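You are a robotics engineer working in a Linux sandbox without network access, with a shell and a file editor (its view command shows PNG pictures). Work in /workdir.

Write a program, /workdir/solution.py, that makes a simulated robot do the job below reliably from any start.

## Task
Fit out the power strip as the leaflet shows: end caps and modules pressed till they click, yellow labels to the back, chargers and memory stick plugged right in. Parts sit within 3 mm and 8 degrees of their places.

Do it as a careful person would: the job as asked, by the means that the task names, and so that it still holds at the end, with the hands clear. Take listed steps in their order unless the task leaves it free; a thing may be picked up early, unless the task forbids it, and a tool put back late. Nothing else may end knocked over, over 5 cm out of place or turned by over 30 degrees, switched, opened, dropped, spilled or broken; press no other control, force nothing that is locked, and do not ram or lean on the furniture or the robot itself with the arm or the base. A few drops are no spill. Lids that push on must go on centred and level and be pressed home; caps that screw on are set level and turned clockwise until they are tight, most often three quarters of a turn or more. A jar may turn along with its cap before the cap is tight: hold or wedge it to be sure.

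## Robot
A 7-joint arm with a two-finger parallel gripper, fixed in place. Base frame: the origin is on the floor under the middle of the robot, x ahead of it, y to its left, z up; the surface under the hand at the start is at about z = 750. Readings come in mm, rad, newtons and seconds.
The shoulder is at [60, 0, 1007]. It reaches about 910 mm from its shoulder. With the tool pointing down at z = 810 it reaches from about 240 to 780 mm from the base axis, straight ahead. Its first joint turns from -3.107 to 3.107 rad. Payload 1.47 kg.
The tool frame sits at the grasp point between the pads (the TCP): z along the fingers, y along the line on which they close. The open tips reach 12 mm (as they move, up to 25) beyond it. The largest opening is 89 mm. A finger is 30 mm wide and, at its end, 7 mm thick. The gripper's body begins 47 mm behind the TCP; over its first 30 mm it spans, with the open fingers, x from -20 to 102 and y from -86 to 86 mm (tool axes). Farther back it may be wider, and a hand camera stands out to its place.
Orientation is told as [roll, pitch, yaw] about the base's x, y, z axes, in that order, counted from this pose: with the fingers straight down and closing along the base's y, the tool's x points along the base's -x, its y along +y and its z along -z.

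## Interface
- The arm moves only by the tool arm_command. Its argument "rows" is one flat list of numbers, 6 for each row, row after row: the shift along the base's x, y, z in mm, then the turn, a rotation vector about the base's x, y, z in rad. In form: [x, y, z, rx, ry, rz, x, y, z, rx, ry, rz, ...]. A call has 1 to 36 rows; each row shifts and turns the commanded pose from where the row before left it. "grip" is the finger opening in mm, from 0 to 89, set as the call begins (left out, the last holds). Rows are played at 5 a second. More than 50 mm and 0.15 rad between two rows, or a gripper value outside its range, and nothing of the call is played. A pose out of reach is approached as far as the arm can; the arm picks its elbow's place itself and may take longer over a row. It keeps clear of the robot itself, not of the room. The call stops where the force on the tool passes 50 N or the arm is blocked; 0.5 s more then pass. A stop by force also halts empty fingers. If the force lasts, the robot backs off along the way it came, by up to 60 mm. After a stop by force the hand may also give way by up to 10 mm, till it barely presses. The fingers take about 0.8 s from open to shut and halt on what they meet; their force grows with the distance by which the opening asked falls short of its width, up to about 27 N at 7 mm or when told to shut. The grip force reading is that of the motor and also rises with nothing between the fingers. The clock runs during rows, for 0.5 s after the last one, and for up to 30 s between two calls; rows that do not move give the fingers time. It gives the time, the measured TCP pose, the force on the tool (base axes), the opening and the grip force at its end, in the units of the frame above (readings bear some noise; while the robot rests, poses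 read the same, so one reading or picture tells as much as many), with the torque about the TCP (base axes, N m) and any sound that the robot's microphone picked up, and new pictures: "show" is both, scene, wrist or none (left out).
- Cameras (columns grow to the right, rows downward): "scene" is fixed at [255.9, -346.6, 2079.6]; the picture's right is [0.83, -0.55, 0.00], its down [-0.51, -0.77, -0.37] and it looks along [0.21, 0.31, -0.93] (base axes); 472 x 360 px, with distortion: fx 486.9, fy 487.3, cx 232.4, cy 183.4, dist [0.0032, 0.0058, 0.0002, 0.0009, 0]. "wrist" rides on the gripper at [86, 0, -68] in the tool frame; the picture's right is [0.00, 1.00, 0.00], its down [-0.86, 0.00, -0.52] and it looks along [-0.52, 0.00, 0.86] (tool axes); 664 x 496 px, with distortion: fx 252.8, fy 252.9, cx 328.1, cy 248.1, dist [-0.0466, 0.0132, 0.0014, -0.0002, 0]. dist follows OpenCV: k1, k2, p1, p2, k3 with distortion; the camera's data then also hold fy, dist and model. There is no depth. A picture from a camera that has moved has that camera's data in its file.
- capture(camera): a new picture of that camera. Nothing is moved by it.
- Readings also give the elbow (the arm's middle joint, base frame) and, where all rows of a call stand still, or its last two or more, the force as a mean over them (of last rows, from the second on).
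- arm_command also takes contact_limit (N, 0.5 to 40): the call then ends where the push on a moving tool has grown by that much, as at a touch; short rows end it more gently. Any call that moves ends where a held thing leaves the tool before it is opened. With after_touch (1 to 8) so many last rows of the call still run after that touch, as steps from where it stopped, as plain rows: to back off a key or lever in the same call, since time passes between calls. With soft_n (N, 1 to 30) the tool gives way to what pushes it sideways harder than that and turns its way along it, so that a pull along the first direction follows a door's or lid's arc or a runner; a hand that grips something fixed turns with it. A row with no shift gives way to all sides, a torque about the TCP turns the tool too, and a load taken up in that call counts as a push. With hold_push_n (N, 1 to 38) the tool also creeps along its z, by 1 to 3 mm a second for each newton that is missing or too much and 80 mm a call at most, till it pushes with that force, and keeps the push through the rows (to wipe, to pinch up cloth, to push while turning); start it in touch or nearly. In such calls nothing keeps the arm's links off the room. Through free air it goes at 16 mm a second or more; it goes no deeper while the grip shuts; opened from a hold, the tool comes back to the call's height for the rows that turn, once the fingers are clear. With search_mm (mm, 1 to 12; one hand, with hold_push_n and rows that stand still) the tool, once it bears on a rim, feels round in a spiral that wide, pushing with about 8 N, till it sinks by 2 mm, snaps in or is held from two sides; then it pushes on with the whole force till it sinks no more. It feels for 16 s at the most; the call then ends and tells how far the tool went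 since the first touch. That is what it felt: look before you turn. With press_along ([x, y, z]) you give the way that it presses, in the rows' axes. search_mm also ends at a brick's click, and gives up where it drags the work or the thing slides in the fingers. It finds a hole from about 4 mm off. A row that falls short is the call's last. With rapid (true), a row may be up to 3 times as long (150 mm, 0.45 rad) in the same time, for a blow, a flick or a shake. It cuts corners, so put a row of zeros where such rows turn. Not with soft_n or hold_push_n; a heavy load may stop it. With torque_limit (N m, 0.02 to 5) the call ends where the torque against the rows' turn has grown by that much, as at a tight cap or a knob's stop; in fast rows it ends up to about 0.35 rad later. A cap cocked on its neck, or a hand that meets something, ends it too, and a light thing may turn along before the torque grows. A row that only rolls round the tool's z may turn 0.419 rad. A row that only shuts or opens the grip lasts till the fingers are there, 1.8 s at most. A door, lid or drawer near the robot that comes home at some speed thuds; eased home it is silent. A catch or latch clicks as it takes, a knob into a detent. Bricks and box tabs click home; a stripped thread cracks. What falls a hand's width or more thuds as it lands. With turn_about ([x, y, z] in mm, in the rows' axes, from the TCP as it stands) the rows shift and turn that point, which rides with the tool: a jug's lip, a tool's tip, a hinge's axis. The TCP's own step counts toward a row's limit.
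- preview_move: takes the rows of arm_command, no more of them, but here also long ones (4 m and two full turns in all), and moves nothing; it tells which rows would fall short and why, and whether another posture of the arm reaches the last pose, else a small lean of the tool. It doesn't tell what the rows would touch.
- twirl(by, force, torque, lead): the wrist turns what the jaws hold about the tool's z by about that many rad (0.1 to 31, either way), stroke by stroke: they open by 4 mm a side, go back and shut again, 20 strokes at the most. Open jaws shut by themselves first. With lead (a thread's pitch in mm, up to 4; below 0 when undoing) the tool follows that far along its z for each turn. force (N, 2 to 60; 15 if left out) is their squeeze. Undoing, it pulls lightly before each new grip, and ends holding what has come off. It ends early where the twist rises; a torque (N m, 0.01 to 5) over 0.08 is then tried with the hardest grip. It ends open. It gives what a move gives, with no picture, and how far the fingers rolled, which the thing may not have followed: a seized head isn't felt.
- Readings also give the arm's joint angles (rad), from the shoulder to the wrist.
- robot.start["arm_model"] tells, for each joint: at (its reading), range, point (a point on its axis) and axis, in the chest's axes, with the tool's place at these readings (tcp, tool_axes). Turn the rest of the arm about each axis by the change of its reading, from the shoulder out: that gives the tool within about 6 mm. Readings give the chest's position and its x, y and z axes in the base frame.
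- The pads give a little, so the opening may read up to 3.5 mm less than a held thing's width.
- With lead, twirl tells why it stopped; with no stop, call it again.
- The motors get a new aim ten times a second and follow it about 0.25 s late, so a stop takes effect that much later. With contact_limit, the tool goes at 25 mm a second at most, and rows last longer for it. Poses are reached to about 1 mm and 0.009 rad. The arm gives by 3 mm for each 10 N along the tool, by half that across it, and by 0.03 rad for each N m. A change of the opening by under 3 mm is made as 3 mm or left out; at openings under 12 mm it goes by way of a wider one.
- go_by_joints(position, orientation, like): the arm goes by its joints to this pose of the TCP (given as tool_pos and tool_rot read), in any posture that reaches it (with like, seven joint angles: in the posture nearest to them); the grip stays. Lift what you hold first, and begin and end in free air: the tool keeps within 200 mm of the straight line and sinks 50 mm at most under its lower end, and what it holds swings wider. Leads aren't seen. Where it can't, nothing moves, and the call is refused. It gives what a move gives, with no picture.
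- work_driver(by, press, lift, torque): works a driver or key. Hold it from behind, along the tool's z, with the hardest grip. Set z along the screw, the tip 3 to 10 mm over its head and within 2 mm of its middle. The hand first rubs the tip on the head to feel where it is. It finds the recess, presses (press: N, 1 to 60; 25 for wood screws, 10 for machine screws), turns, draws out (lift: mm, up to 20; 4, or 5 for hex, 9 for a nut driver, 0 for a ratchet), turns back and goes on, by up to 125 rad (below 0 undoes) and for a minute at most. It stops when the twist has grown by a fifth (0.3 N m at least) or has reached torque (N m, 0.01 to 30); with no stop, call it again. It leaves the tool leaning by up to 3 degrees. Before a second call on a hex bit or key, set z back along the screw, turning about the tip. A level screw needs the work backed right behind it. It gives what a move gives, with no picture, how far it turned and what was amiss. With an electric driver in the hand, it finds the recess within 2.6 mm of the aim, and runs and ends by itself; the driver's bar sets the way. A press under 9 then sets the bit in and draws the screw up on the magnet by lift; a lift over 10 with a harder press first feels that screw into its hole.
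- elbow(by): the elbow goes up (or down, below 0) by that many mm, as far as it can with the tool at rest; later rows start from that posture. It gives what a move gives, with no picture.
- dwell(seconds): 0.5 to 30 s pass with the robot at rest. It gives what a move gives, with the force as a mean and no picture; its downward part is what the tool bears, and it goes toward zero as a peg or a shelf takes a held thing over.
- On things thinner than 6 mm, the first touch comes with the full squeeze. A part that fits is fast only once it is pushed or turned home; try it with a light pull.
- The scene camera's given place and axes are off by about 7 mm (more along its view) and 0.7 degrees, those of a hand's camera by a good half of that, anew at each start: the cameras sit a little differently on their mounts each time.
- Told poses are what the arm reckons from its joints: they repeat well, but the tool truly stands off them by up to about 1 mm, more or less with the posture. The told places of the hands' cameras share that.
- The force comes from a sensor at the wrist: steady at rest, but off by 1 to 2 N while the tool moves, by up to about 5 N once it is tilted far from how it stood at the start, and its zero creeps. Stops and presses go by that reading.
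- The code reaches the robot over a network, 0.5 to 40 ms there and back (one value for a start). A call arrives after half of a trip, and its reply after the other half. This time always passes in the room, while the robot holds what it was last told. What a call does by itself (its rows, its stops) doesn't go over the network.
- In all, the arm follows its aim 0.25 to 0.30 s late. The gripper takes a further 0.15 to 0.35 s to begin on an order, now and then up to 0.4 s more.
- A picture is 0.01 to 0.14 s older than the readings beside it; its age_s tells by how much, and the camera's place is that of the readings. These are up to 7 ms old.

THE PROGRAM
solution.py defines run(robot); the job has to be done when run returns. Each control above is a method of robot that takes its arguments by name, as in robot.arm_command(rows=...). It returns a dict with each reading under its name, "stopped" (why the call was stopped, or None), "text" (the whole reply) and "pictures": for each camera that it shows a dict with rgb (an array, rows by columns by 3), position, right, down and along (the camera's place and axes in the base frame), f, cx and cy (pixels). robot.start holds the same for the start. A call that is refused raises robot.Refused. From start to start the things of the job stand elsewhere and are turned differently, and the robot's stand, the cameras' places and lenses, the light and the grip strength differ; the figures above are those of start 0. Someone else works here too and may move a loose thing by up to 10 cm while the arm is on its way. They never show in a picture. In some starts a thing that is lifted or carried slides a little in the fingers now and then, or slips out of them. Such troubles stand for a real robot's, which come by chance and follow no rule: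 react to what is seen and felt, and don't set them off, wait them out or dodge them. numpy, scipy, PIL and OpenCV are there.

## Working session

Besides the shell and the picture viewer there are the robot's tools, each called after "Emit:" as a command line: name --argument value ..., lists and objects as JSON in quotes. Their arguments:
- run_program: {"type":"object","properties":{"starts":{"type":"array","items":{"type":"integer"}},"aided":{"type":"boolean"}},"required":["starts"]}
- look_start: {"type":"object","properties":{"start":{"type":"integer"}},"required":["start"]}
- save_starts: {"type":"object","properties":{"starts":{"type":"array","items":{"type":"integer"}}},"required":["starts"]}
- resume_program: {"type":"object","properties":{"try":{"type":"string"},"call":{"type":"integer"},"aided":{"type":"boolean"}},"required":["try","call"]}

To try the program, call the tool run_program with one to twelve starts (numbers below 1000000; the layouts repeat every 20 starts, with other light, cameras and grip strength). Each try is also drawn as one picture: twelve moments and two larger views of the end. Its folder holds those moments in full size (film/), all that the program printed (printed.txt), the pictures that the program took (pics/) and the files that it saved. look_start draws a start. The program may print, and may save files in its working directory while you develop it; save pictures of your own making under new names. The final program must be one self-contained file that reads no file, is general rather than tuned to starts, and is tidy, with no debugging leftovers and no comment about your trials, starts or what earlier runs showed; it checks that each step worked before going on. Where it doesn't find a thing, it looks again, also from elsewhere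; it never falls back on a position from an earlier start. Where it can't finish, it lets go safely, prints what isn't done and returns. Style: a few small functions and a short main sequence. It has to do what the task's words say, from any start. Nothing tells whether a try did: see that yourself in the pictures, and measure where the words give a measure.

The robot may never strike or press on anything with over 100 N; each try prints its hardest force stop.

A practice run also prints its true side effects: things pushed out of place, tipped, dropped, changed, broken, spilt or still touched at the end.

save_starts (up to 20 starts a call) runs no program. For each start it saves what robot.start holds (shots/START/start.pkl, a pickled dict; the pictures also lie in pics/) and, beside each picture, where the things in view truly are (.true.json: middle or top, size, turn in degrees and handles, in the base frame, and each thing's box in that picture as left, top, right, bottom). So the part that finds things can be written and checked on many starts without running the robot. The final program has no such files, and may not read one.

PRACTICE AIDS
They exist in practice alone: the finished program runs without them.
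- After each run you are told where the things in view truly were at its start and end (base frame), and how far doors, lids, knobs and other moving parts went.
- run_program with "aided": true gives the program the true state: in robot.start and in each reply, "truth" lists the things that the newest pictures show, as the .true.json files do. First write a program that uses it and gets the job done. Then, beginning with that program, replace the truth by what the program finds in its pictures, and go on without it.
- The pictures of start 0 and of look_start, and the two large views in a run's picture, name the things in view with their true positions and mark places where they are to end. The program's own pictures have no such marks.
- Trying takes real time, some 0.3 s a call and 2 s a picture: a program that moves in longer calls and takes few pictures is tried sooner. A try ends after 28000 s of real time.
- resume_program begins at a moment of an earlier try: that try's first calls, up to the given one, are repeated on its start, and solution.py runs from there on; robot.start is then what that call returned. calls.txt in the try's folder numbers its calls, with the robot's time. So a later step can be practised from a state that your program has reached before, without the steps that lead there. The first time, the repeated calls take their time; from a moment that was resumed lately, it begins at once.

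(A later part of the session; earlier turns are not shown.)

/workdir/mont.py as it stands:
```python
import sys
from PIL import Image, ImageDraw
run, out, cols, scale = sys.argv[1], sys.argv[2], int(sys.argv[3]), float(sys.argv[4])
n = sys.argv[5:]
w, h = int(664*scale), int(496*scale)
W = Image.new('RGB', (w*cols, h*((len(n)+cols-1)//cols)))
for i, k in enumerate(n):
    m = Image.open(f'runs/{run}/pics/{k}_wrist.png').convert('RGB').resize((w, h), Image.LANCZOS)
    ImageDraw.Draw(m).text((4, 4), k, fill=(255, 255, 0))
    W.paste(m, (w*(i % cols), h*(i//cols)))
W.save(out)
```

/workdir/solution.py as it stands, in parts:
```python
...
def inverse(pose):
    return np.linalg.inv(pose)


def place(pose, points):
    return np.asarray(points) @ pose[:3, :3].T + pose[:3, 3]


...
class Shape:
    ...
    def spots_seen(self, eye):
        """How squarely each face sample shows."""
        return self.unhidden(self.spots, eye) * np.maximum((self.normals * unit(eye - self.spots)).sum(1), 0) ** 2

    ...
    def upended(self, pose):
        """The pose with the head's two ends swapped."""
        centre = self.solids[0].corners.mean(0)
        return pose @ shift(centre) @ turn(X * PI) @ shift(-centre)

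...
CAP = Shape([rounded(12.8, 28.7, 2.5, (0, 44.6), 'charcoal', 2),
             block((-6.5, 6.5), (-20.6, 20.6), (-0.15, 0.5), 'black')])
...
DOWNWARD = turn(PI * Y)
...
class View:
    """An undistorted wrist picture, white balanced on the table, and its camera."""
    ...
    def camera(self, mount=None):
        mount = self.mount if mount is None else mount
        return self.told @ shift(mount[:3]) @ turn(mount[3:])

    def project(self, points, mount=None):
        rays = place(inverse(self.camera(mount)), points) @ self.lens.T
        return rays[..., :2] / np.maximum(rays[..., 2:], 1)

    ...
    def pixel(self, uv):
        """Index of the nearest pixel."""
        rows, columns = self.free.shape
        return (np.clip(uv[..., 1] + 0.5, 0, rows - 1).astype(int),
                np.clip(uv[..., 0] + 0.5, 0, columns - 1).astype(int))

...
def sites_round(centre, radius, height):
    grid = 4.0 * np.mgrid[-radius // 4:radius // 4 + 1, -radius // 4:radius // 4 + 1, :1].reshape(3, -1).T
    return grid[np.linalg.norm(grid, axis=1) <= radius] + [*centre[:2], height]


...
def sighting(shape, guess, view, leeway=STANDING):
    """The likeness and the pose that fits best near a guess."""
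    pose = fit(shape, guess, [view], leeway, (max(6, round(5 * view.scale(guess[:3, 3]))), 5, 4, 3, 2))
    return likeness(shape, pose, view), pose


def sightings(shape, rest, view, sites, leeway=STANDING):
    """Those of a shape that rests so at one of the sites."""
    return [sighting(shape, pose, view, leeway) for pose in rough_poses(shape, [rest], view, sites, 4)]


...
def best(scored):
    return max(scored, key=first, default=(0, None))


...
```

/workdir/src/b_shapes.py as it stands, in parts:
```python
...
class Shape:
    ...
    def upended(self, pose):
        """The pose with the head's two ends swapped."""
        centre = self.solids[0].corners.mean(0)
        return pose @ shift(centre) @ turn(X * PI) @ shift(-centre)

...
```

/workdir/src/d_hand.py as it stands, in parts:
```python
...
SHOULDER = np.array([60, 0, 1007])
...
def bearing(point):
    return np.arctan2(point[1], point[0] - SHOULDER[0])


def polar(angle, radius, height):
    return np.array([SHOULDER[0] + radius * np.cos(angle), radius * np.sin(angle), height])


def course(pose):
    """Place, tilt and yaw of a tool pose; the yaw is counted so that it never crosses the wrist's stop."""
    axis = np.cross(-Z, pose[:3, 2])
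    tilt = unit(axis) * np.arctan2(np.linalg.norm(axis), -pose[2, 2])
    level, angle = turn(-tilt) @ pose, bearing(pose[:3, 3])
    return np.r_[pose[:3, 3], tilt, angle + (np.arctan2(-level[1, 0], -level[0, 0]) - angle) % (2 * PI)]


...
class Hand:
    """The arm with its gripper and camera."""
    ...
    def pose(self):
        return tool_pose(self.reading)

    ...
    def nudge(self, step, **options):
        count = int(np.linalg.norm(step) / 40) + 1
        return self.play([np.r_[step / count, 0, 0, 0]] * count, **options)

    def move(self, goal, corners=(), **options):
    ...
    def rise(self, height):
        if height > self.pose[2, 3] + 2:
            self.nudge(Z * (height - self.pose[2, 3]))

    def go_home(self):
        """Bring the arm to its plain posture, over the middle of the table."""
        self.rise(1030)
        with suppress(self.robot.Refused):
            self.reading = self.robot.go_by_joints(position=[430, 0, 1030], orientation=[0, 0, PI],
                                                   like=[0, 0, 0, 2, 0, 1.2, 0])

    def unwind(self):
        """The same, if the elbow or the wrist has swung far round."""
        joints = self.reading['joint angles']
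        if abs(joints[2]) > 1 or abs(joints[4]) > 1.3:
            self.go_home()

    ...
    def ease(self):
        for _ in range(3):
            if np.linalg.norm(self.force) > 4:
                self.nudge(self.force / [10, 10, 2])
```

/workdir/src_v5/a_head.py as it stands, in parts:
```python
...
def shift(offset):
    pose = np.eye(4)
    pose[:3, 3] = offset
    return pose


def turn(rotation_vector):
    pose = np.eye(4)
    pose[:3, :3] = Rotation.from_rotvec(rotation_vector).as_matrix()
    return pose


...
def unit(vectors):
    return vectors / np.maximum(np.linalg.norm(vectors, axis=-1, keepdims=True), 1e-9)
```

```bash
cd /workdir && cp solution.py final_v2.py && cat > t_cap.py <<'E'
import json, sys, numpy as np, cv2
from PIL import Image
import importlib.util
def load(path):
    spec = importlib.util.spec_from_file_location('S', path); S = importlib.util.module_from_spec(spec); sys.modules['S']=S; spec.loader.exec_module(S); return S
S = load(sys.argv[1] if __name__ == '__main__' and len(sys.argv) > 1 else 'final_v2.py')
from scipy.spatial.transform import Rotation
np.set_printoptions(suppress=True, precision=3, linewidth=170)
def view(run, k, opening=89, mount=None, S=S):
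    p = json.load(open(f'runs/{run}/pics/{k}_wrist.json')); p['rgb'] = np.array(Image.open(f'runs/{run}/pics/{k}_wrist.png').convert('RGB'))
    A = np.array([p['right'], p['down'], p['along']]).T
    B = np.array([[0,1,0],[-0.857,0,-0.515],[-0.515,0,0.857]]).T
    R = Rotation.from_matrix(A @ B.T).as_matrix()
    pos = np.array(p['position']) - R @ [86,0,-68]
    rot = Rotation.from_matrix(R @ S.DOWNWARD[:3,:3].T).as_euler('xyz')
    return S.View(p, dict(tool_pos=pos, tool_rot=rot, opening=opening), np.zeros(6) if mount is None else mount)
def ground(v, uv, z):
    ray = v.camera()[:3,:3] @ np.linalg.inv(v.lens) @ [*uv, 1]; c = v.camera()[:3,3]
    return c + ray * (z - c[2]) / ray[2]
if __name__ == '__main__':
    for k in '090 121 153 169 204 222 238 321 337 358 377 394 472 487 505 520'.split():
        v = view('035_start351', k); c = ground(v, (328, 270), 770); out = []
        for i, rest in enumerate(S.CAP.rests):
            s, p = S.best(S.sightings(S.CAP, rest, v, S.sites_round(c, 50, 750), S.STANDING * [1,1,3,3,3,1]))
            if p is not None: out.append((s, i, p))
        s, i, p = S.best(out); s2, p2 = S.sighting(S.CAP, S.CAP.upended(p), v)
        def stats(p):
            sh = S.CAP; px = v.pixel(v.project(S.place(p, sh.spots))); f = sh.spots_seen(S.place(S.inverse(p), v.camera()[:3,3])); val = v.image[px].max(1)
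            r = ''
            for c, name in enumerate(sh.palette):
                m = (sh.colours == c) & (f > 0)
                if m.any(): r += f' {name} n{m.sum()} w{f[m].sum():.1f} {np.percentile(val[m], [10, 50, 90])}'
            return r
        print(k, f'rest {i} zaxis {p[:3,2].round(1)} s {s:.2f}', stats(p)); print('        upended', f'{s2:.2f}', stats(p2))
E
python t_cap.py
```

```text
090 rest 1 zaxis [0.9 0.3 0. ] s 0.60  charcoal n90 w48.1 [0.052 0.35  0.39 ]
        upended 0.28  black n21 w2.3 [0.928 0.944 0.999] charcoal n91 w50.7 [0.059 0.372 0.978]
121 rest 5 zaxis [ 0.  0. -1.] s 0.90  black n21 w14.1 [0.007 0.014 0.059] charcoal n91 w31.7 [0.073 0.108 0.33 ]
        upended 0.32  charcoal n90 w30.5 [0.013 0.096 0.405]
153 rest 5 zaxis [ 0.  0. -1.] s 0.89  black n21 w14.0 [0.004 0.011 0.059] charcoal n91 w31.7 [0.155 0.171 0.312]
        upended 0.36  charcoal n90 w30.6 [0.008 0.164 0.306]
169 rest 5 zaxis [ 0.  0. -1.] s 0.89  black n21 w20.7 [0.012 0.016 0.028] charcoal n91 w27.2 [0.219 0.335 0.457]
        upended 0.33  charcoal n90 w26.6 [0.02  0.163 0.21 ]
204 rest 2 zaxis [0.8 0.6 0. ] s 0.91  charcoal n90 w48.5 [0.032 0.185 0.263]
        upended 0.21  black n21 w2.3 [0.671 0.711 0.754] charcoal n91 w51.4 [0.091 0.202 0.755]
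222 rest 1 zaxis [-0.1 -1.   0. ] s 0.89  charcoal n90 w58.4 [0.251 0.274 0.408]
        upended 0.09  black n21 w0.0 [0.696 0.741 0.876] charcoal n91 w60.6 [0.243 0.333 0.854]
238 rest 5 zaxis [ 0.  0. -1.] s 0.91  black n21 w13.2 [0.003 0.012 0.042] charcoal n91 w32.7 [0.137 0.158 0.347]
        upended 0.40  charcoal n90 w31.1 [0.012 0.155 0.44 ]
321 rest 5 zaxis [ 0.  0. -1.] s 0.91  black n21 w14.2 [0.003 0.011 0.036] charcoal n91 w31.5 [0.145 0.162 0.334]
        upended 0.32  charcoal n90 w30.1 [0.016 0.16  0.426]
337 rest 5 zaxis [ 0.  0. -1.] s 0.92  black n21 w20.7 [0.008 0.017 0.029] charcoal n91 w27.3 [0.215 0.342 0.422]
        upended 0.32  charcoal n90 w26.6 [0.017 0.164 0.21 ]
358 rest 1 zaxis [0.5 0.9 0. ] s 0.88  charcoal n90 w48.7 [0.028 0.206 0.361]
        upended 0.22  black n21 w2.5 [0.71  0.755 0.77 ] charcoal n91 w51.1 [0.177 0.327 0.815]
377 rest 1 zaxis [-0.1 -1.   0. ] s 1.00  charcoal n63 w61.5 [0.238 0.259 0.3  ]
        upended 0.27  charcoal n63 w62.2 [0.231 0.255 0.478]
394 rest 5 zaxis [ 0. -0. -1.] s 0.91  black n21 w13.7 [0.006 0.013 0.062] charcoal n91 w32.1 [0.148 0.166 0.289]
        upended 0.33  charcoal n90 w31.0 [0.009 0.156 0.307]
472 rest 5 zaxis [ 0.  0. -1.] s 0.85  black n21 w14.0 [0.005 0.012 0.054] charcoal n91 w31.8 [0.155 0.168 0.238]
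        upended 0.40  charcoal n90 w30.7 [0.01  0.163 0.306]
487 rest 5 zaxis [ 0. -0. -1.] s 0.89  black n21 w19.6 [0.006 0.012 0.023] charcoal n91 w27.2 [0.228 0.262 0.301]
        upended 0.29  charcoal n90 w26.6 [0.012 0.286 0.497]
505 rest 2 zaxis [-0.6 -0.8  0. ] s 0.97  charcoal n90 w58.4 [0.181 0.237 0.292]
        upended 0.36  black n21 w0.1 [0.553 0.681 0.799] charcoal n91 w60.0 [0.165 0.232 0.784]
520 rest 0 zaxis [-0.  0.  1.] s 0.98  charcoal n90 w33.1 [0.133 0.152 0.343]
        upended 0.11  black n21 w10.6 [0.946 0.982 1.121] charcoal n91 w35.7 [0.142 0.295 0.991]
```

```bash
cd /workdir && cat > t_k.py <<'E'
from t_cap import *
run='035_start351'
for k in '330 337 346 356 358 367 377 386 231 495 513'.split():
    v = view(run, k); T = v.tool
    print(k, 'tcp', T[:3,3].round(0), 'z', T[:3,2].round(2), 'x', T[:3,0].round(2), 'cam', v.told[:3,3].round(0))
E
python t_k.py; python mont.py 035_start351 /tmp/c351.png 3 1 337 346 356; grep -n "" runs/035_start351/calls.txt | sed -n 285,320p | cut -d: -f2 | tr '\n' ';'
```

```text
330 tcp [297. 299. 836.] z [-0. -0. -1.] x [ 0.62  0.78 -0.  ] cam [350. 366. 904.]
337 tcp [284. 283. 840.] z [ 0.47  0.6  -0.65] x [0.4  0.51 0.76] cam [286. 286. 949.]
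346 tcp [305. 309. 816.] z [-0.4  -0.5  -0.77] x [ 0.48  0.6  -0.64] cam [374. 394. 814.]
356 tcp [287. 286. 828.] z [ 0.47  0.6  -0.65] x [0.41 0.51 0.76] cam [290. 289. 938.]
358 tcp [273. 326. 837.] z [ 0.    0.01 -1.  ] x [0.48 0.88 0.01] cam [314. 401. 906.]
367 tcp [297. 298. 821.] z [ 0.01  0.01 -1.  ] x [-0.07 -1.   -0.01] cam [291. 211. 888.]
377 tcp [295. 280. 828.] z [ 0.05  0.76 -0.64] x [0.05 0.64 0.77] cam [296. 283. 938.]
386 tcp [305. 308. 825.] z [-0.41 -0.5  -0.76] x [ 0.47  0.6  -0.64] cam [373. 394. 821.]
231 tcp [380. 403. 832.] z [-0.31 -0.39 -0.87] x [ 0.54  0.68 -0.5 ] cam [447. 488. 848.]
495 tcp [378. 402. 818.] z [-0.31 -0.4  -0.87] x [ 0.54  0.68 -0.5 ] cam [446. 487. 834.]
513 tcp [380. 403. 831.] z [-0.31 -0.4  -0.86] x [ 0.54  0.68 -0.5 ] cam [447. 488. 847.]
285 589.9 s arm_command;286 591.8 s arm_command;287 593.6 s arm_command;288 594.5 s arm_command;289 595.8 s arm_command;290 597.4 s arm_command;291 597.5 s capture;292 598.9 s arm_command;293 600.2 s arm_command;294 601.9 s arm_command;295 603.0 s arm_command;296 605.9 s arm_command;297 607.8 s arm_command;298 607.8 s capture;299 609.8 s arm_command;300 612.4 s arm_command;301 614.1 s arm_command;302 615.9 s arm_command;303 617.7 s arm_command;304 621.7 s arm_command;305 624.1 s arm_command;306 624.1 s capture;307 626.1 s arm_command;308 627.4 s arm_command;309 629.1 s arm_command;310 629.8 s arm_command;311 630.6 s arm_command;312 635.2 s go_by_joints;313 640.0 s arm_command;314 641.3 s arm_command;315 643.2 s arm_command;316 643.2 s capture;317 647.6 s arm_command;318 647.6 s capture;319 649.3 s arm_command;320 652.2 s arm_command;
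```

View /tmp/c351.png

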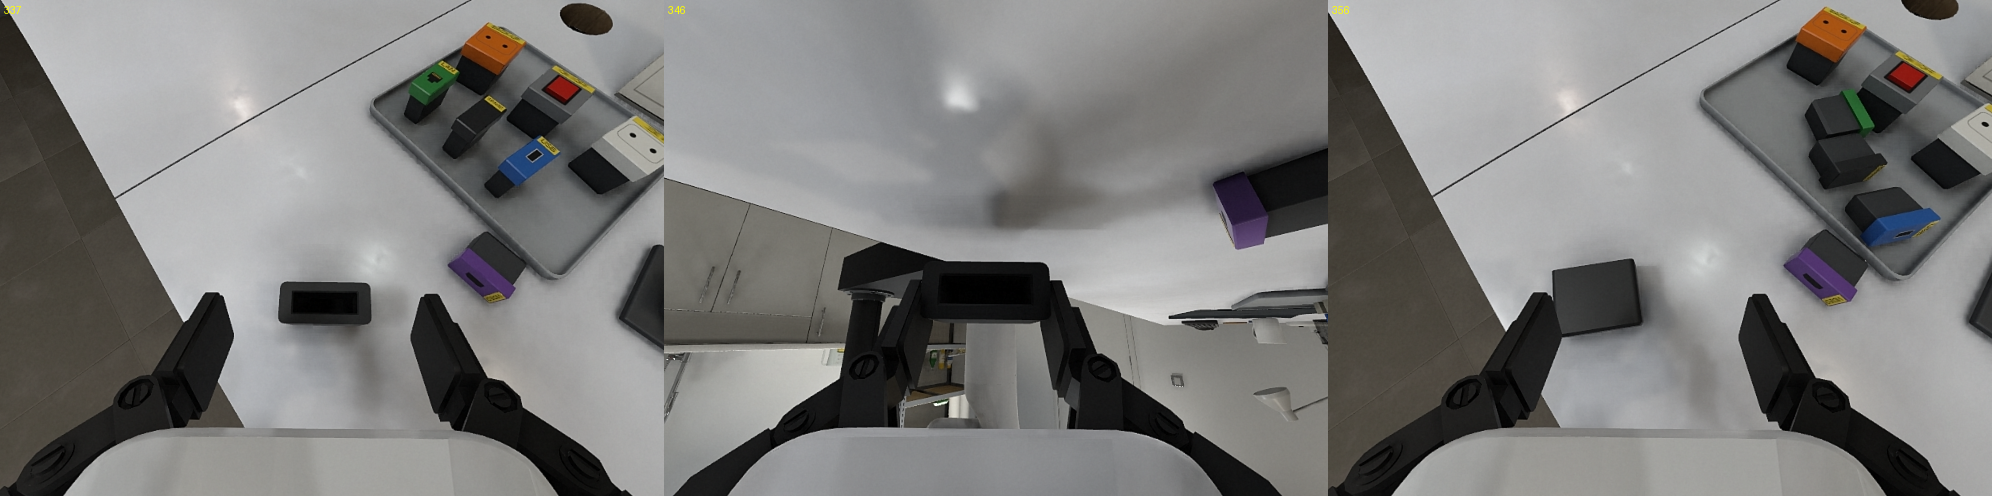

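```bash
cd /workdir && cat > solution.py <<'E'
import numpy as np
def show(tag, r):
    print(tag, r['time_s'], r['tool_pos'], r['tool_rot'], r['joint angles'], r['wrist_force'], r['opening'], r.get('stopped'))
    print('   ', [l for l in r['text'].split('\n') if l.split(':')[0] not in ('time_s','tool_pos','tool_rot','wrist_force','moment','opening','grip_force','joint angles','elbow','chest position','chest axes')])
def run(robot):
    show('start', robot.start)
    print([j['range'] for j in robot.start['arm_model']['joints']] if 'arm_model' in robot.start and 'joints' in robot.start['arm_model'] else robot.start.get('arm_model'))
    show('45', robot.arm_command(rows=[0,0,22.5,0,0,0]*2+[0]*6))
    show('rise', robot.arm_command(rows=[0,0,35,0,0,0]*6+[0]*6))
E
```

```text
(no output)
```

Emit:
resume_program --try "035_start351" --call 309

```text
start 351: the program ran to its end; ended at 631 s after 2 calls; force stops 0; side effects: none; picture: runs/036_start351/film.png
truly, at the start (base frame, mm): power strip middle [547.0, 0.0, 771.0], turned 101.0 degrees; end cap middle [511.0, -244.0, 776.0], turned -101.0 degrees; end cap middle [505.0, -329.0, 776.0], turned -84.0 degrees; switch module middle [585.0, 315.0, 773.0], turned -86.0 degrees; white socket module middle [585.0, 237.0, 773.0], turned -96.0 degrees; orange socket module middle [585.0, 393.0, 773.0], turned -81.0 degrees; usb module middle [500.0, 285.0, 773.0], turned -93.0 degrees; network module middle [500.0, 395.0, 773.0], turned -85.0 degrees; video module middle [421.0, 242.0, 760.0], turned -174.0 degrees; blank module middle [500.0, 340.0, 773.0], turned -88.0 degrees; white charger middle [594.0, -306.0, 791.0], turned -94.0 degrees; black charger middle [599.0, -236.0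, 791.0], turned -94.0 degrees; memory stick middle [589.0, -377.0, 791.0], turned -94.0 degrees; parts tray middle [565.0, 315.0, 755.0], turned -90.0 degrees
truly, at the end (base frame, mm): power strip middle [547.0, 0.0, 771.0], turned 101.0 degrees; end cap middle [296.0, 298.0, 763.0], turned 52.0 degrees; end cap middle [571.0, -129.0, 781.0], turned 101.0 degrees; switch module middle [585.0, 315.0, 773.0], turned -86.0 degrees; white socket module middle [585.0, 237.0, 773.0], turned -96.0 degrees; orange socket module middle [585.0, 393.0, 773.0], turned -81.0 degrees; usb module middle [500.0, 285.0, 773.0], turned -93.0 degrees; network module middle [500.0, 395.0, 773.0], turned -85.0 degrees; video module middle [421.0, 242.0, 760.0], turned -174.0 degrees; blank module middle [500.0, 340.0, 773.0], turned -88.0 degrees; white charger middle [594.0, -306.0, 791.0], turned -94.0 degrees; black charger middle [599.0, -236.0, 791.0], turned -94.0 degrees; memory stick middle [589.0, -377.0, 791.0], turned -94.0 degrees; parts tray middle [565.0, 315.0, 755.0], turned -90.0 degrees
start 629.1 [307.7, 312.3, 782.8] [0.0, -0.703, -2.245] [0.977, 1.223, -0.187, 0.983, -2.997, -1.655, 3.051] [0.6, -0.5, 2.9] 68.0 None
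    ['mean force: [0.44, -0.43, 2.87]', "joints allow a turn about the tool's z of: [0.0, -6.109]"]
{'at': [0.83217, -0.01134, 0.03648, 1.8682, 0.00035, 1.28491, -2.27312], 'range': [[-3.05433, 3.05433], [-2.02458, 2.05949], [-3.05433, 3.05433], [-0.05236, 3.15905], [-3.05433, 3.05433], [-1.65806, 3.10669], [-3.05433, 3.05433]], 'point': [[60.0, 0.0, 0.0], [60.0, 0.0, 0.0], [57.7, -2.5, 293.0], [91.7, 37.6, 293.6], [318.0, 305.1, 271.3], [318.0, 305.1, 271.3], [367.1, 363.1, 174.3]], 'axis': [[0.0, 0.0, 1.0], [-0.7394, 0.6733, 0.0], [-0.0077, -0.0084, 0.9999], [-0.7634, 0.6459, -0.0004], [0.6197, 0.7323, -0.2822], [-0.7634, 0.646, 0.0], [-0.0002, -0.0002, -1.0]], 'slides': [False, False, False, False, False, False, False], 'tcp': [367.1, 363.1, 24.5], 'tool_axes': [[-1.0, 0.0, 0.0002], [0.0, 1.0, -0.0002], [-0.0002, -0.0002, -1.0]]}
45 629.8 [306.9, 311.4, 794.1] [0.0, -0.703, -2.245] [0.983, 1.19, -0.194, 1.011, -2.997, -1.66, 3.046] [0.5, -0.3, 2.7] 68.0 None
    ['out of reach, approached as far as the arm can: row 1 (row 1: joint 6, 7 at its end (1 is at the shoulder); short by 12.0 mm and 0.0 rad)', "joints allow a turn about the tool's z of: [0.0, -6.109]"]
rise 630.7 [306.4, 310.4, 804.6] [-0.003, -0.695, -2.243] [0.986, 1.152, -0.199, 1.047, -2.995, -1.655, 3.04] [0.7, -0.3, 2.6] 68.0 None
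    ['out of reach, approached as far as the arm can: row 1 (row 1: joint 5, 6, 7 at its end (1 is at the shoulder); short by 24.0 mm and 0.0 rad)', "joints allow a turn about the tool's z of: [0.0, -6.109]"]
```

```bash
cd /workdir && python - <<'E'
import re
def sub(f, a, b):
    s = open(f).read(); assert s.count(a) == 1, (f, a, s.count(a)); open(f, 'w').write(s.replace(a, b))
sub('src/b_shapes.py', """        centre = self.solids[0].corners.mean(0)
""", """        centre = (self.solids[0].corners.min(0) + self.solids[0].corners.max(0)) / 2
""")
sub('src/d_hand.py', '''        """Bring the arm to its plain posture, over the middle of the table."""
        self.rise(1030)
''', '''        """Bring the arm to its plain posture, over the middle of the table.

        It swings wide on the way, so where it can't rise straight, it first climbs with the fingers turning down.
        """
        self.rise(1030)
        for _ in range(8):
            if self.pose[2, 3] > 1000:
                break
            with suppress(Trouble):
                self.move(shift(within_reach(self.pose[:3, 3], 1030)) @ turn(Z * course(self.pose)[6]) @ DOWNWARD)
''')
sub('src/d_hand.py', '''def course(pose):
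''', '''def within_reach(point, height):
    """The nearest point at that height that the arm gets to with ease."""
    return polar(bearing(point), np.clip(np.linalg.norm((point - SHOULDER)[:2]), 360, 520), height)


def course(pose):
''')
E
python build.py final; cp solution.py cand.py; python t_cap.py cand.py | cut -c1-150; for d in runs/03[45]_*; do echo -n "$(grep -c go_by $d/calls.txt) "; done
cat cand.py > solution.py; cat >> solution.py <<'E'


def run(robot):
    hand = Hand(robot)
    play = hand.play
    def spy(rows, **o):
        try: return play(rows, **o)
        finally:
            r = hand.reading; print(r['time_s'], r['tool_pos'], r['tool_rot'], r['joint angles'], [l[:140] for l in r['text'].split('\n') if 'reach' in l])
    hand.play = spy
    hand.nudge(45 * Z)
    hand.unwind()
    print(hand.reading['tool_pos'], hand.reading['joint angles'])
E
```

```text
1359 lines
090 rest 1 zaxis [0.9 0.3 0. ] s 0.60  charcoal n90 w48.1 [0.052 0.35  0.39 ]
        upended 0.45  black n21 w3.4 [0.04  0.056 0.085] charcoal n91 w48.5 [0.137 0.36  0.397]
121 rest 5 zaxis [ 0.  0. -1.] s 0.90  black n21 w14.1 [0.007 0.014 0.059] charcoal n91 w31.7 [0.073 0.108 0.33 ]
        upended 0.69  charcoal n90 w31.1 [0.016 0.095 0.145]
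153 rest 5 zaxis [ 0.  0. -1.] s 0.89  black n21 w14.0 [0.004 0.011 0.059] charcoal n91 w31.7 [0.155 0.171 0.312]
        upended 0.69  charcoal n90 w31.1 [0.012 0.162 0.176]
169 rest 5 zaxis [ 0.  0. -1.] s 0.89  black n21 w20.7 [0.012 0.016 0.028] charcoal n91 w27.2 [0.219 0.335 0.457]
        upended 0.27  charcoal n90 w26.5 [0.02  0.303 0.384]
204 rest 2 zaxis [0.8 0.6 0. ] s 0.91  charcoal n90 w48.5 [0.032 0.185 0.263]
        upended 0.77  black n21 w3.5 [0.019 0.027 0.084] charcoal n91 w48.7 [0.091 0.184 0.265]
222 rest 1 zaxis [-0.1 -1.   0. ] s 0.89  charcoal n90 w58.4 [0.251 0.274 0.408]
        upended 0.56  black n21 w0.3 [0.215 0.378 0.425] charcoal n91 w58.7 [0.234 0.265 0.425]
238 rest 5 zaxis [ 0.  0. -1.] s 0.91  black n21 w13.2 [0.003 0.012 0.042] charcoal n91 w32.7 [0.137 0.158 0.347]
        upended 0.72  charcoal n90 w32.1 [0.014 0.149 0.165]
321 rest 5 zaxis [ 0.  0. -1.] s 0.91  black n21 w14.2 [0.003 0.011 0.036] charcoal n91 w31.5 [0.145 0.162 0.334]
        upended 0.69  charcoal n90 w30.9 [0.012 0.149 0.167]
337 rest 5 zaxis [ 0.  0. -1.] s 0.92  black n21 w20.7 [0.008 0.017 0.029] charcoal n91 w27.3 [0.215 0.342 0.422]
        upended 0.33  charcoal n90 w26.5 [0.017 0.28  0.375]
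358 rest 1 zaxis [0.5 0.9 0. ] s 0.88  charcoal n90 w48.7 [0.028 0.206 0.361]
        upended 0.71  black n21 w3.4 [0.012 0.021 0.109] charcoal n91 w49.0 [0.14  0.208 0.362]
377 rest 1 zaxis [-0.1 -1.   0. ] s 1.00  charcoal n63 w61.5 [0.238 0.259 0.3  ]
        upended 0.99  charcoal n63 w61.7 [0.237 0.257 0.299]
394 rest 5 zaxis [ 0. -0. -1.] s 0.91  black n21 w13.7 [0.006 0.013 0.062] charcoal n91 w32.1 [0.148 0.166 0.289]
        upended 0.70  charcoal n90 w31.4 [0.014 0.156 0.173]
472 rest 5 zaxis [ 0.  0. -1.] s 0.85  black n21 w14.0 [0.005 0.012 0.054] charcoal n91 w31.8 [0.155 0.168 0.238]
        upended 0.69  charcoal n90 w31.2 [0.012 0.16  0.172]
487 rest 5 zaxis [ 0. -0. -1.] s 0.89  black n21 w19.6 [0.006 0.012 0.023] charcoal n91 w27.2 [0.228 0.262 0.301]
        upended 0.42  charcoal n90 w26.5 [0.013 0.263 0.299]
505 rest 2 zaxis [-0.6 -0.8  0. ] s 0.97  charcoal n90 w58.4 [0.181 0.237 0.292]
        upended 0.59  black n21 w0.3 [0.212 0.246 0.316] charcoal n91 w58.7 [0.164 0.23  0.276]
520 rest 0 zaxis [-0.  0.  1.] s 0.98  charcoal n90 w33.1 [0.133 0.152 0.343]
        upended 0.34  black n21 w12.4 [0.293 0.322 0.356] charcoal n91 w33.8 [0.126 0.15  0.315]
1 1 1 3 4 1 2 1 3 1 1 14 2 1 3 2 3 2 1 3 
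```

Emit:
resume_program --try "035_start351" --call 309

```text
start 351: the program ran to its end; ended at 637 s after 4 calls; force stops 0; side effects: none; picture: runs/037_start351/film.png
truly, at the start (base frame, mm): power strip middle [547.0, 0.0, 771.0], turned 101.0 degrees; end cap middle [511.0, -244.0, 776.0], turned -101.0 degrees; end cap middle [505.0, -329.0, 776.0], turned -84.0 degrees; switch module middle [585.0, 315.0, 773.0], turned -86.0 degrees; white socket module middle [585.0, 237.0, 773.0], turned -96.0 degrees; orange socket module middle [585.0, 393.0, 773.0], turned -81.0 degrees; usb module middle [500.0, 285.0, 773.0], turned -93.0 degrees; network module middle [500.0, 395.0, 773.0], turned -85.0 degrees; video module middle [421.0, 242.0, 760.0], turned -174.0 degrees; blank module middle [500.0, 340.0, 773.0], turned -88.0 degrees; white charger middle [594.0, -306.0, 791.0], turned -94.0 degrees; black charger middle [599.0, -236.0, 791.0], turned -94.0 degrees; memory stick middle [589.0, -377.0, 791.0], turned -94.0 degrees; parts tray middle [565.0, 315.0, 755.0], turned -90.0 degrees
truly, at the end (base frame, mm): power strip middle [547.0, 0.0, 771.0], turned 101.0 degrees; end cap middle [296.0, 298.0, 763.0], turned 52.0 degrees; end cap middle [571.0, -129.0, 781.0], turned 101.0 degrees; switch module middle [585.0, 315.0, 773.0], turned -86.0 degrees; white socket module middle [585.0, 237.0, 773.0], turned -96.0 degrees; orange socket module middle [585.0, 393.0, 773.0], turned -81.0 degrees; usb module middle [500.0, 285.0, 773.0], turned -93.0 degrees; network module middle [500.0, 395.0, 773.0], turned -85.0 degrees; video module middle [421.0, 242.0, 760.0], turned -174.0 degrees; blank module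 middle [500.0, 340.0, 773.0], turned -88.0 degrees; white charger middle [594.0, -306.0, 791.0], turned -94.0 degrees; black charger middle [599.0, -236.0, 791.0], turned -94.0 degrees; memory stick middle [589.0, -377.0, 791.0], turned -94.0 degrees; spray head middle [766.0, -236.0, 884.0], turned -71.0 degrees; leaflet middle [799.0, 73.0, 883.0], turned -89.0 degrees; parts tray middle [569.0, -304.0, 763.0], turned -94.0 degrees
629.8 [306.9, 311.4, 794.1] [0.0, -0.703, -2.245] [0.983, 1.19, -0.194, 1.011, -2.997, -1.66, 3.046] ['out of reach, approached as far as the arm can: row 1 (row 1: joint 6, 7 at its end (1 is at the shoulder); short by 12.0 mm and 0.0 rad)']
630.6 [306.3, 309.4, 813.0] [-0.003, -0.693, -2.243] [0.99, 1.127, -0.204, 1.065, -2.995, -1.658, 3.037] ['out of reach, approached as far as the arm can: row 1 (row 1: joint 5, 6, 7 at its end (1 is at the shoulder); short by 20.0 mm and 0.0 rad)']
632.3 [305.8, 308.4, 1030.1] [-0.002, 0.0, -2.244] [1.686, 0.384, -1.075, 1.581, -2.8, -1.382, 2.82] []
[429.8, -0.1, 1029.9] [-0.003, -0.37, 0.003, 2.229, 0.002, 1.281, -0.003]
```

```bash
cd /workdir && cp final_v2.py solution.py && cat > t_cap2.py <<'E'
from t_cap import *
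import glob, os
from multiprocessing import Pool
S = load('cand.py')
def ratio(pose, v):
    for way in (pose, S.CAP.upended(pose)):
        c = -S.unit(v.camera()[:3, 3] - way[:3, 3]) @ way[:3, 2]
        if c > 0:
            h, r = (np.median(v.image[v.pixel(v.project(S.place(way, [(x, y, 0) for x in xs for y in range(-15, 16, 3)])))]) for xs in ((-2, 2), (-9.5, 9.5)))
            return c, h, r
    return 0, 1, 1
def job(a):
    run, k = a
    v = view(run, k, S=S)
    if v.told[2, 3] > 960: return
    c = ground(v, (328, 262), 772); out = []
    if v.image[v.pixel(np.array([[328., 262]]))].max() > 0.5: return
    for i, rest in enumerate(S.CAP.rests):
        s, p = S.best(S.sightings(S.CAP, rest, v, S.sites_round(c, 30, 751), S.STANDING * [1,1,3,3,3,1]))
        if p is not None: out.append((s, i, p))
    if not out: return
    s, i, p = S.best(out)
    if s > 0.55: return (run, k, i, s, *ratio(p, v))
if __name__ == '__main__':
    jobs = []
    for d in sorted(glob.glob('runs/0[23][0-9]_*')):
        run = os.path.basename(d)
        if not '027' <= run[:3] <= '035': continue
        pr = open(d + '/printed.txt').read() if os.path.exists(d + '/printed.txt') else ''
        ks = sorted((int(os.path.basename(f).split('_')[0]) for f in glob.glob(d + '/pics/*_wrist.png')))
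        jobs += [(run, f'{k:03d}') for k in ks if 28 < k < (530 if 'end cap' in pr else 64)]
    print(len(jobs), os.cpu_count())
    with Pool(os.cpu_count()) as P: res = [r for r in P.map(job, jobs, 4) if r]
    import pickle; pickle.dump(res, open('/tmp/capres.pkl', 'wb'))
    up = [r for r in res if r[2] == 0]
    print('upright', len(up), np.percentile([r[5] / r[6] for r in up], [0, 5, 50, 100]))
    for r in res:
        if r[2] or r[5] / r[6] < 0.8: print(r[0], r[1], 'rest', r[2], 's %.2f cos %.2f hollow %.3f rim %.3f ratio %.2f' % (*r[3:], r[5] / r[6]))
E
OMP_NUM_THREADS=1 OPENBLAS_NUM_THREADS=1 timeout 560 python t_cap2.py
```

```text
493 2
upright 124 [0.646 0.827 0.991 1.713]
027_start200 040 rest 1 s 0.68 cos 0.48 hollow 0.634 rim 0.305 ratio 2.08
027_start201 040 rest 2 s 0.78 cos 0.54 hollow 0.099 rim 0.120 ratio 0.83
027_start202 040 rest 0 s 0.64 cos 0.76 hollow 0.100 rim 0.126 ratio 0.80
027_start202 052 rest 2 s 0.92 cos 0.47 hollow 0.095 rim 0.115 ratio 0.83
027_start203 040 rest 3 s 0.72 cos 0.57 hollow 0.113 rim 0.119 ratio 0.95
027_start203 049 rest 2 s 0.60 cos 0.01 hollow 0.150 rim 0.152 ratio 0.99
027_start204 040 rest 4 s 0.80 cos 0.00 hollow 0.108 rim 0.110 ratio 0.98
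027_start205 041 rest 3 s 0.89 cos 0.56 hollow 0.080 rim 0.087 ratio 0.92
027_start205 058 rest 1 s 0.90 cos 0.46 hollow 0.074 rim 0.140 ratio 0.53
027_start206 040 rest 3 s 0.76 cos 0.02 hollow 0.113 rim 0.113 ratio 1.00
027_start206 049 rest 2 s 0.77 cos 0.46 hollow 0.064 rim 0.052 ratio 1.22
027_start206 052 rest 2 s 0.92 cos 0.46 hollow 0.106 rim 0.123 ratio 0.86
027_start207 032 rest 1 s 0.82 cos 0.39 hollow 0.087 rim 0.107 ratio 0.81
027_start207 041 rest 3 s 0.67 cos 0.55 hollow 0.114 rim 0.124 ratio 0.92
027_start208 041 rest 3 s 0.87 cos 0.52 hollow 0.131 rim 0.135 ratio 0.97
027_start209 069 rest 1 s 0.69 cos 0.51 hollow 0.545 rim 0.328 ratio 1.66
027_start209 083 rest 1 s 0.64 cos 0.01 hollow 0.068 rim 0.073 ratio 0.94
027_start209 106 rest 1 s 0.60 cos 0.41 hollow 0.583 rim 0.450 ratio 1.29
027_start209 117 rest 1 s 0.75 cos 0.52 hollow 0.111 rim 0.107 ratio 1.04
027_start209 142 rest 2 s 0.69 cos 0.41 hollow 0.356 rim 0.329 ratio 1.08
027_start209 293 rest 1 s 0.60 cos 0.58 hollow 0.084 rim 0.346 ratio 0.24
027_start209 335 rest 2 s 0.63 cos 0.54 hollow 0.010 rim 0.026 ratio 0.38
027_start209 358 rest 4 s 0.56 cos 0.00 hollow 1.000 rim 1.000 ratio 1.00
027_start209 387 rest 2 s 0.86 cos 0.59 hollow 0.190 rim 0.193 ratio 0.99
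027_start209 401 rest 2 s 0.74 cos 0.02 hollow 0.241 rim 0.239 ratio 1.01
028_start210 081 rest 2 s 0.87 cos 0.50 hollow 0.053 rim 0.060 ratio 0.89
028_start210 104 rest 2 s 0.75 cos 0.42 hollow 0.360 rim 0.461 ratio 0.78
028_start210 115 rest 4 s 0.67 cos 0.01 hollow 0.405 rim 0.382 ratio 1.06
028_start210 295 rest 2 s 0.62 cos 0.50 hollow 0.090 rim 0.084 ratio 1.07
028_start210 327 rest 2 s 0.65 cos 0.52 hollow 0.013 rim 0.023 ratio 0.55
028_start210 350 rest 0 s 0.87 cos 0.73 hollow 0.165 rim 0.256 ratio 0.65
028_start210 396 rest 0 s 0.77 cos 0.83 hollow 0.109 rim 0.143 ratio 0.76
028_start211 041 rest 2 s 0.81 cos 0.54 hollow 0.122 rim 0.129 ratio 0.95
028_start211 055 rest 0 s 0.56 cos 0.77 hollow 0.249 rim 0.338 ratio 0.74
028_start212 042 rest 1 s 0.71 cos 0.47 hollow 0.664 rim 0.315 ratio 2.11
028_start213 041 rest 2 s 0.68 cos 0.53 hollow 0.118 rim 0.124 ratio 0.95
028_start214 040 rest 2 s 0.76 cos 0.55 hollow 0.121 rim 0.152 ratio 0.80
028_start215 040 rest 1 s 0.77 cos 0.53 hollow 0.129 rim 0.160 ratio 0.80
028_start215 049 rest 2 s 0.60 cos 0.50 hollow 0.074 rim 0.091 ratio 0.81
028_start217 108 rest 1 s 0.85 cos 0.50 hollow 0.118 rim 0.103 ratio 1.15
028_start217 119 rest 1 s 0.61 cos 0.52 hollow 0.152 rim 0.158 ratio 0.96
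028_start217 142 rest 2 s 0.66 cos 0.39 hollow 0.392 rim 0.376 ratio 1.04
028_start217 284 rest 2 s 0.65 cos 0.53 hollow 0.073 rim 0.070 ratio 1.04
028_start217 313 rest 2 s 0.70 cos 0.54 hollow 0.012 rim 0.100 ratio 0.12
028_start217 334 rest 1 s 0.86 cos 0.51 hollow 0.109 rim 0.208 ratio 0.52
028_start217 349 rest 2 s 0.74 cos 0.42 hollow 0.184 rim 0.301 ratio 0.61
028_start218 041 rest 2 s 0.79 cos 0.53 hollow 0.097 rim 0.109 ratio 0.89
028_start218 055 rest 1 s 0.55 cos 0.47 hollow 0.039 rim 0.046 ratio 0.84
028_start219 040 rest 1 s 0.55 cos 0.35 hollow 0.337 rim 0.500 ratio 0.67
028_start219 051 rest 2 s 0.90 cos 0.47 hollow 0.093 rim 0.093 ratio 1.00
029_start204 040 rest 4 s 0.79 cos 0.01 hollow 0.096 rim 0.097 ratio 0.99
029_start211 041 rest 1 s 0.82 cos 0.53 hollow 0.122 rim 0.135 ratio 0.90
029_start211 051 rest 2 s 0.57 cos 0.46 hollow 0.084 rim 0.052 ratio 1.60
029_start219 051 rest 2 s 0.86 cos 0.50 hollow 0.087 rim 0.085 ratio 1.02
033_start220 032 rest 2 s 0.82 cos 0.41 hollow 0.101 rim 0.127 ratio 0.79
033_start228 040 rest 1 s 0.82 cos 0.51 hollow 0.112 rim 0.125 ratio 0.89
033_start228 061 rest 0 s 0.60 cos 0.80 hollow 0.142 rim 0.200 ratio 0.71
033_start231 041 rest 1 s 0.79 cos 0.52 hollow 0.123 rim 0.131 ratio 0.94
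033_start232 040 rest 3 s 0.89 cos 0.57 hollow 0.119 rim 0.127 ratio 0.94
033_start235 040 rest 3 s 0.88 cos 0.55 hollow 0.122 rim 0.124 ratio 0.98
034_start240 033 rest 2 s 0.82 cos 0.39 hollow 0.085 rim 0.133 ratio 0.64
034_start240 042 rest 2 s 0.77 cos 0.44 hollow 0.071 rim 0.231 ratio 0.31
034_start241 041 rest 2 s 0.72 cos 0.53 hollow 0.100 rim 0.115 ratio 0.87
034_start242 041 rest 4 s 0.62 cos 0.01 hollow 0.159 rim 0.159 ratio 1.00
034_start242 054 rest 2 s 0.91 cos 0.46 hollow 0.113 rim 0.124 ratio 0.91
034_start242 057 rest 1 s 0.84 cos 0.45 hollow 0.094 rim 0.100 ratio 0.94
034_start243 031 rest 2 s 0.83 cos 0.42 hollow 0.095 rim 0.115 ratio 0.83
034_start243 040 rest 2 s 0.71 cos 0.55 hollow 0.119 rim 0.144 ratio 0.83
034_start244 040 rest 4 s 0.77 cos 0.02 hollow 0.084 rim 0.086 ratio 0.98
034_start246 040 rest 3 s 0.78 cos 0.00 hollow 0.096 rim 0.097 ratio 0.99
034_start247 041 rest 1 s 0.70 cos 0.47 hollow 0.598 rim 0.327 ratio 1.83
034_start247 061 rest 1 s 0.57 cos 0.36 hollow 0.257 rim 0.265 ratio 0.97
034_start248 031 rest 1 s 0.84 cos 0.37 hollow 0.089 rim 0.102 ratio 0.87
034_start248 040 rest 3 s 0.63 cos 0.53 hollow 0.122 rim 0.131 ratio 0.93
034_start248 061 rest 4 s 0.63 cos 0.03 hollow 0.142 rim 0.145 ratio 0.98
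034_start249 041 rest 2 s 0.70 cos 0.51 hollow 0.108 rim 0.119 ratio 0.91
034_start249 053 rest 1 s 0.91 cos 0.48 hollow 0.089 rim 0.115 ratio 0.78
035_start350 040 rest 3 s 0.61 cos 0.57 hollow 0.114 rim 0.123 ratio 0.92
035_start351 041 rest 4 s 0.87 cos 0.53 hollow 0.109 rim 0.115 ratio 0.94
035_start351 090 rest 2 s 0.82 cos 0.41 hollow 0.049 rim 0.063 ratio 0.78
035_start351 121 rest 5 s 0.90 cos 0.82 hollow 0.010 rim 0.324 ratio 0.03
035_start351 153 rest 5 s 0.88 cos 0.82 hollow 0.010 rim 0.268 ratio 0.04
035_start351 161 rest 1 s 0.82 cos 0.57 hollow 0.167 rim 0.194 ratio 0.86
035_start351 204 rest 2 s 0.91 cos 0.40 hollow 0.035 rim 0.116 ratio 0.30
035_start351 231 rest 4 s 0.60 cos 0.00 hollow 1.000 rim 1.000 ratio 1.00
035_start351 238 rest 5 s 0.91 cos 0.80 hollow 0.010 rim 0.305 ratio 0.03
035_start351 246 rest 1 s 0.61 cos 0.57 hollow 0.129 rim 0.127 ratio 1.02
035_start351 268 rest 4 s 0.70 cos 0.00 hollow 0.135 rim 0.136 ratio 0.99
035_start351 280 rest 3 s 0.66 cos 0.02 hollow 0.134 rim 0.135 ratio 1.00
035_start351 321 rest 5 s 0.91 cos 0.83 hollow 0.009 rim 0.297 ratio 0.03
035_start351 330 rest 5 s 0.70 cos 0.73 hollow 0.009 rim 0.210 ratio 0.04
035_start351 358 rest 1 s 0.88 cos 0.39 hollow 0.041 rim 0.141 ratio 0.29
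035_start351 394 rest 5 s 0.91 cos 0.81 hollow 0.009 rim 0.258 ratio 0.03
035_start351 412 rest 3 s 0.60 cos 0.05 hollow 0.139 rim 0.140 ratio 0.99
035_start351 472 rest 5 s 0.85 cos 0.82 hollow 0.009 rim 0.211 ratio 0.04
035_start351 480 rest 1 s 0.82 cos 0.56 hollow 0.155 rim 0.201 ratio 0.77
035_start352 049 rest 2 s 0.57 cos 0.47 hollow 0.058 rim 0.066 ratio 0.88
035_start353 040 rest 1 s 0.80 cos 0.54 hollow 0.106 rim 0.120 ratio 0.88
035_start353 056 rest 2 s 0.92 cos 0.48 hollow 0.074 rim 0.082 ratio 0.89
035_start354 044 rest 1 s 0.75 cos 0.41 hollow 0.491 rim 0.542 ratio 0.91
035_start355 040 rest 3 s 0.88 cos 0.01 hollow 0.111 rim 0.113 ratio 0.99
035_start355 062 rest 3 s 0.87 cos 0.57 hollow 0.157 rim 0.155 ratio 1.01
035_start356 040 rest 3 s 0.83 cos 0.01 hollow 0.108 rim 0.107 ratio 1.02
035_start356 054 rest 1 s 0.69 cos 0.50 hollow 0.057 rim 0.041 ratio 1.41
035_start357 040 rest 1 s 0.81 cos 0.51 hollow 0.108 rim 0.129 ratio 0.84
035_start358 041 rest 1 s 0.81 cos 0.50 hollow 0.098 rim 0.114 ratio 0.86
035_start358 050 rest 2 s 0.59 cos 0.45 hollow 0.043 rim 0.054 ratio 0.80
035_start358 063 rest 1 s 0.56 cos 0.33 hollow 0.355 rim 0.489 ratio 0.73
035_start359 040 rest 1 s 0.71 cos 0.57 hollow 0.147 rim 0.147 ratio 1.00
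035_start359 054 rest 2 s 0.88 cos 0.47 hollow 0.080 rim 0.115 ratio 0.70
```

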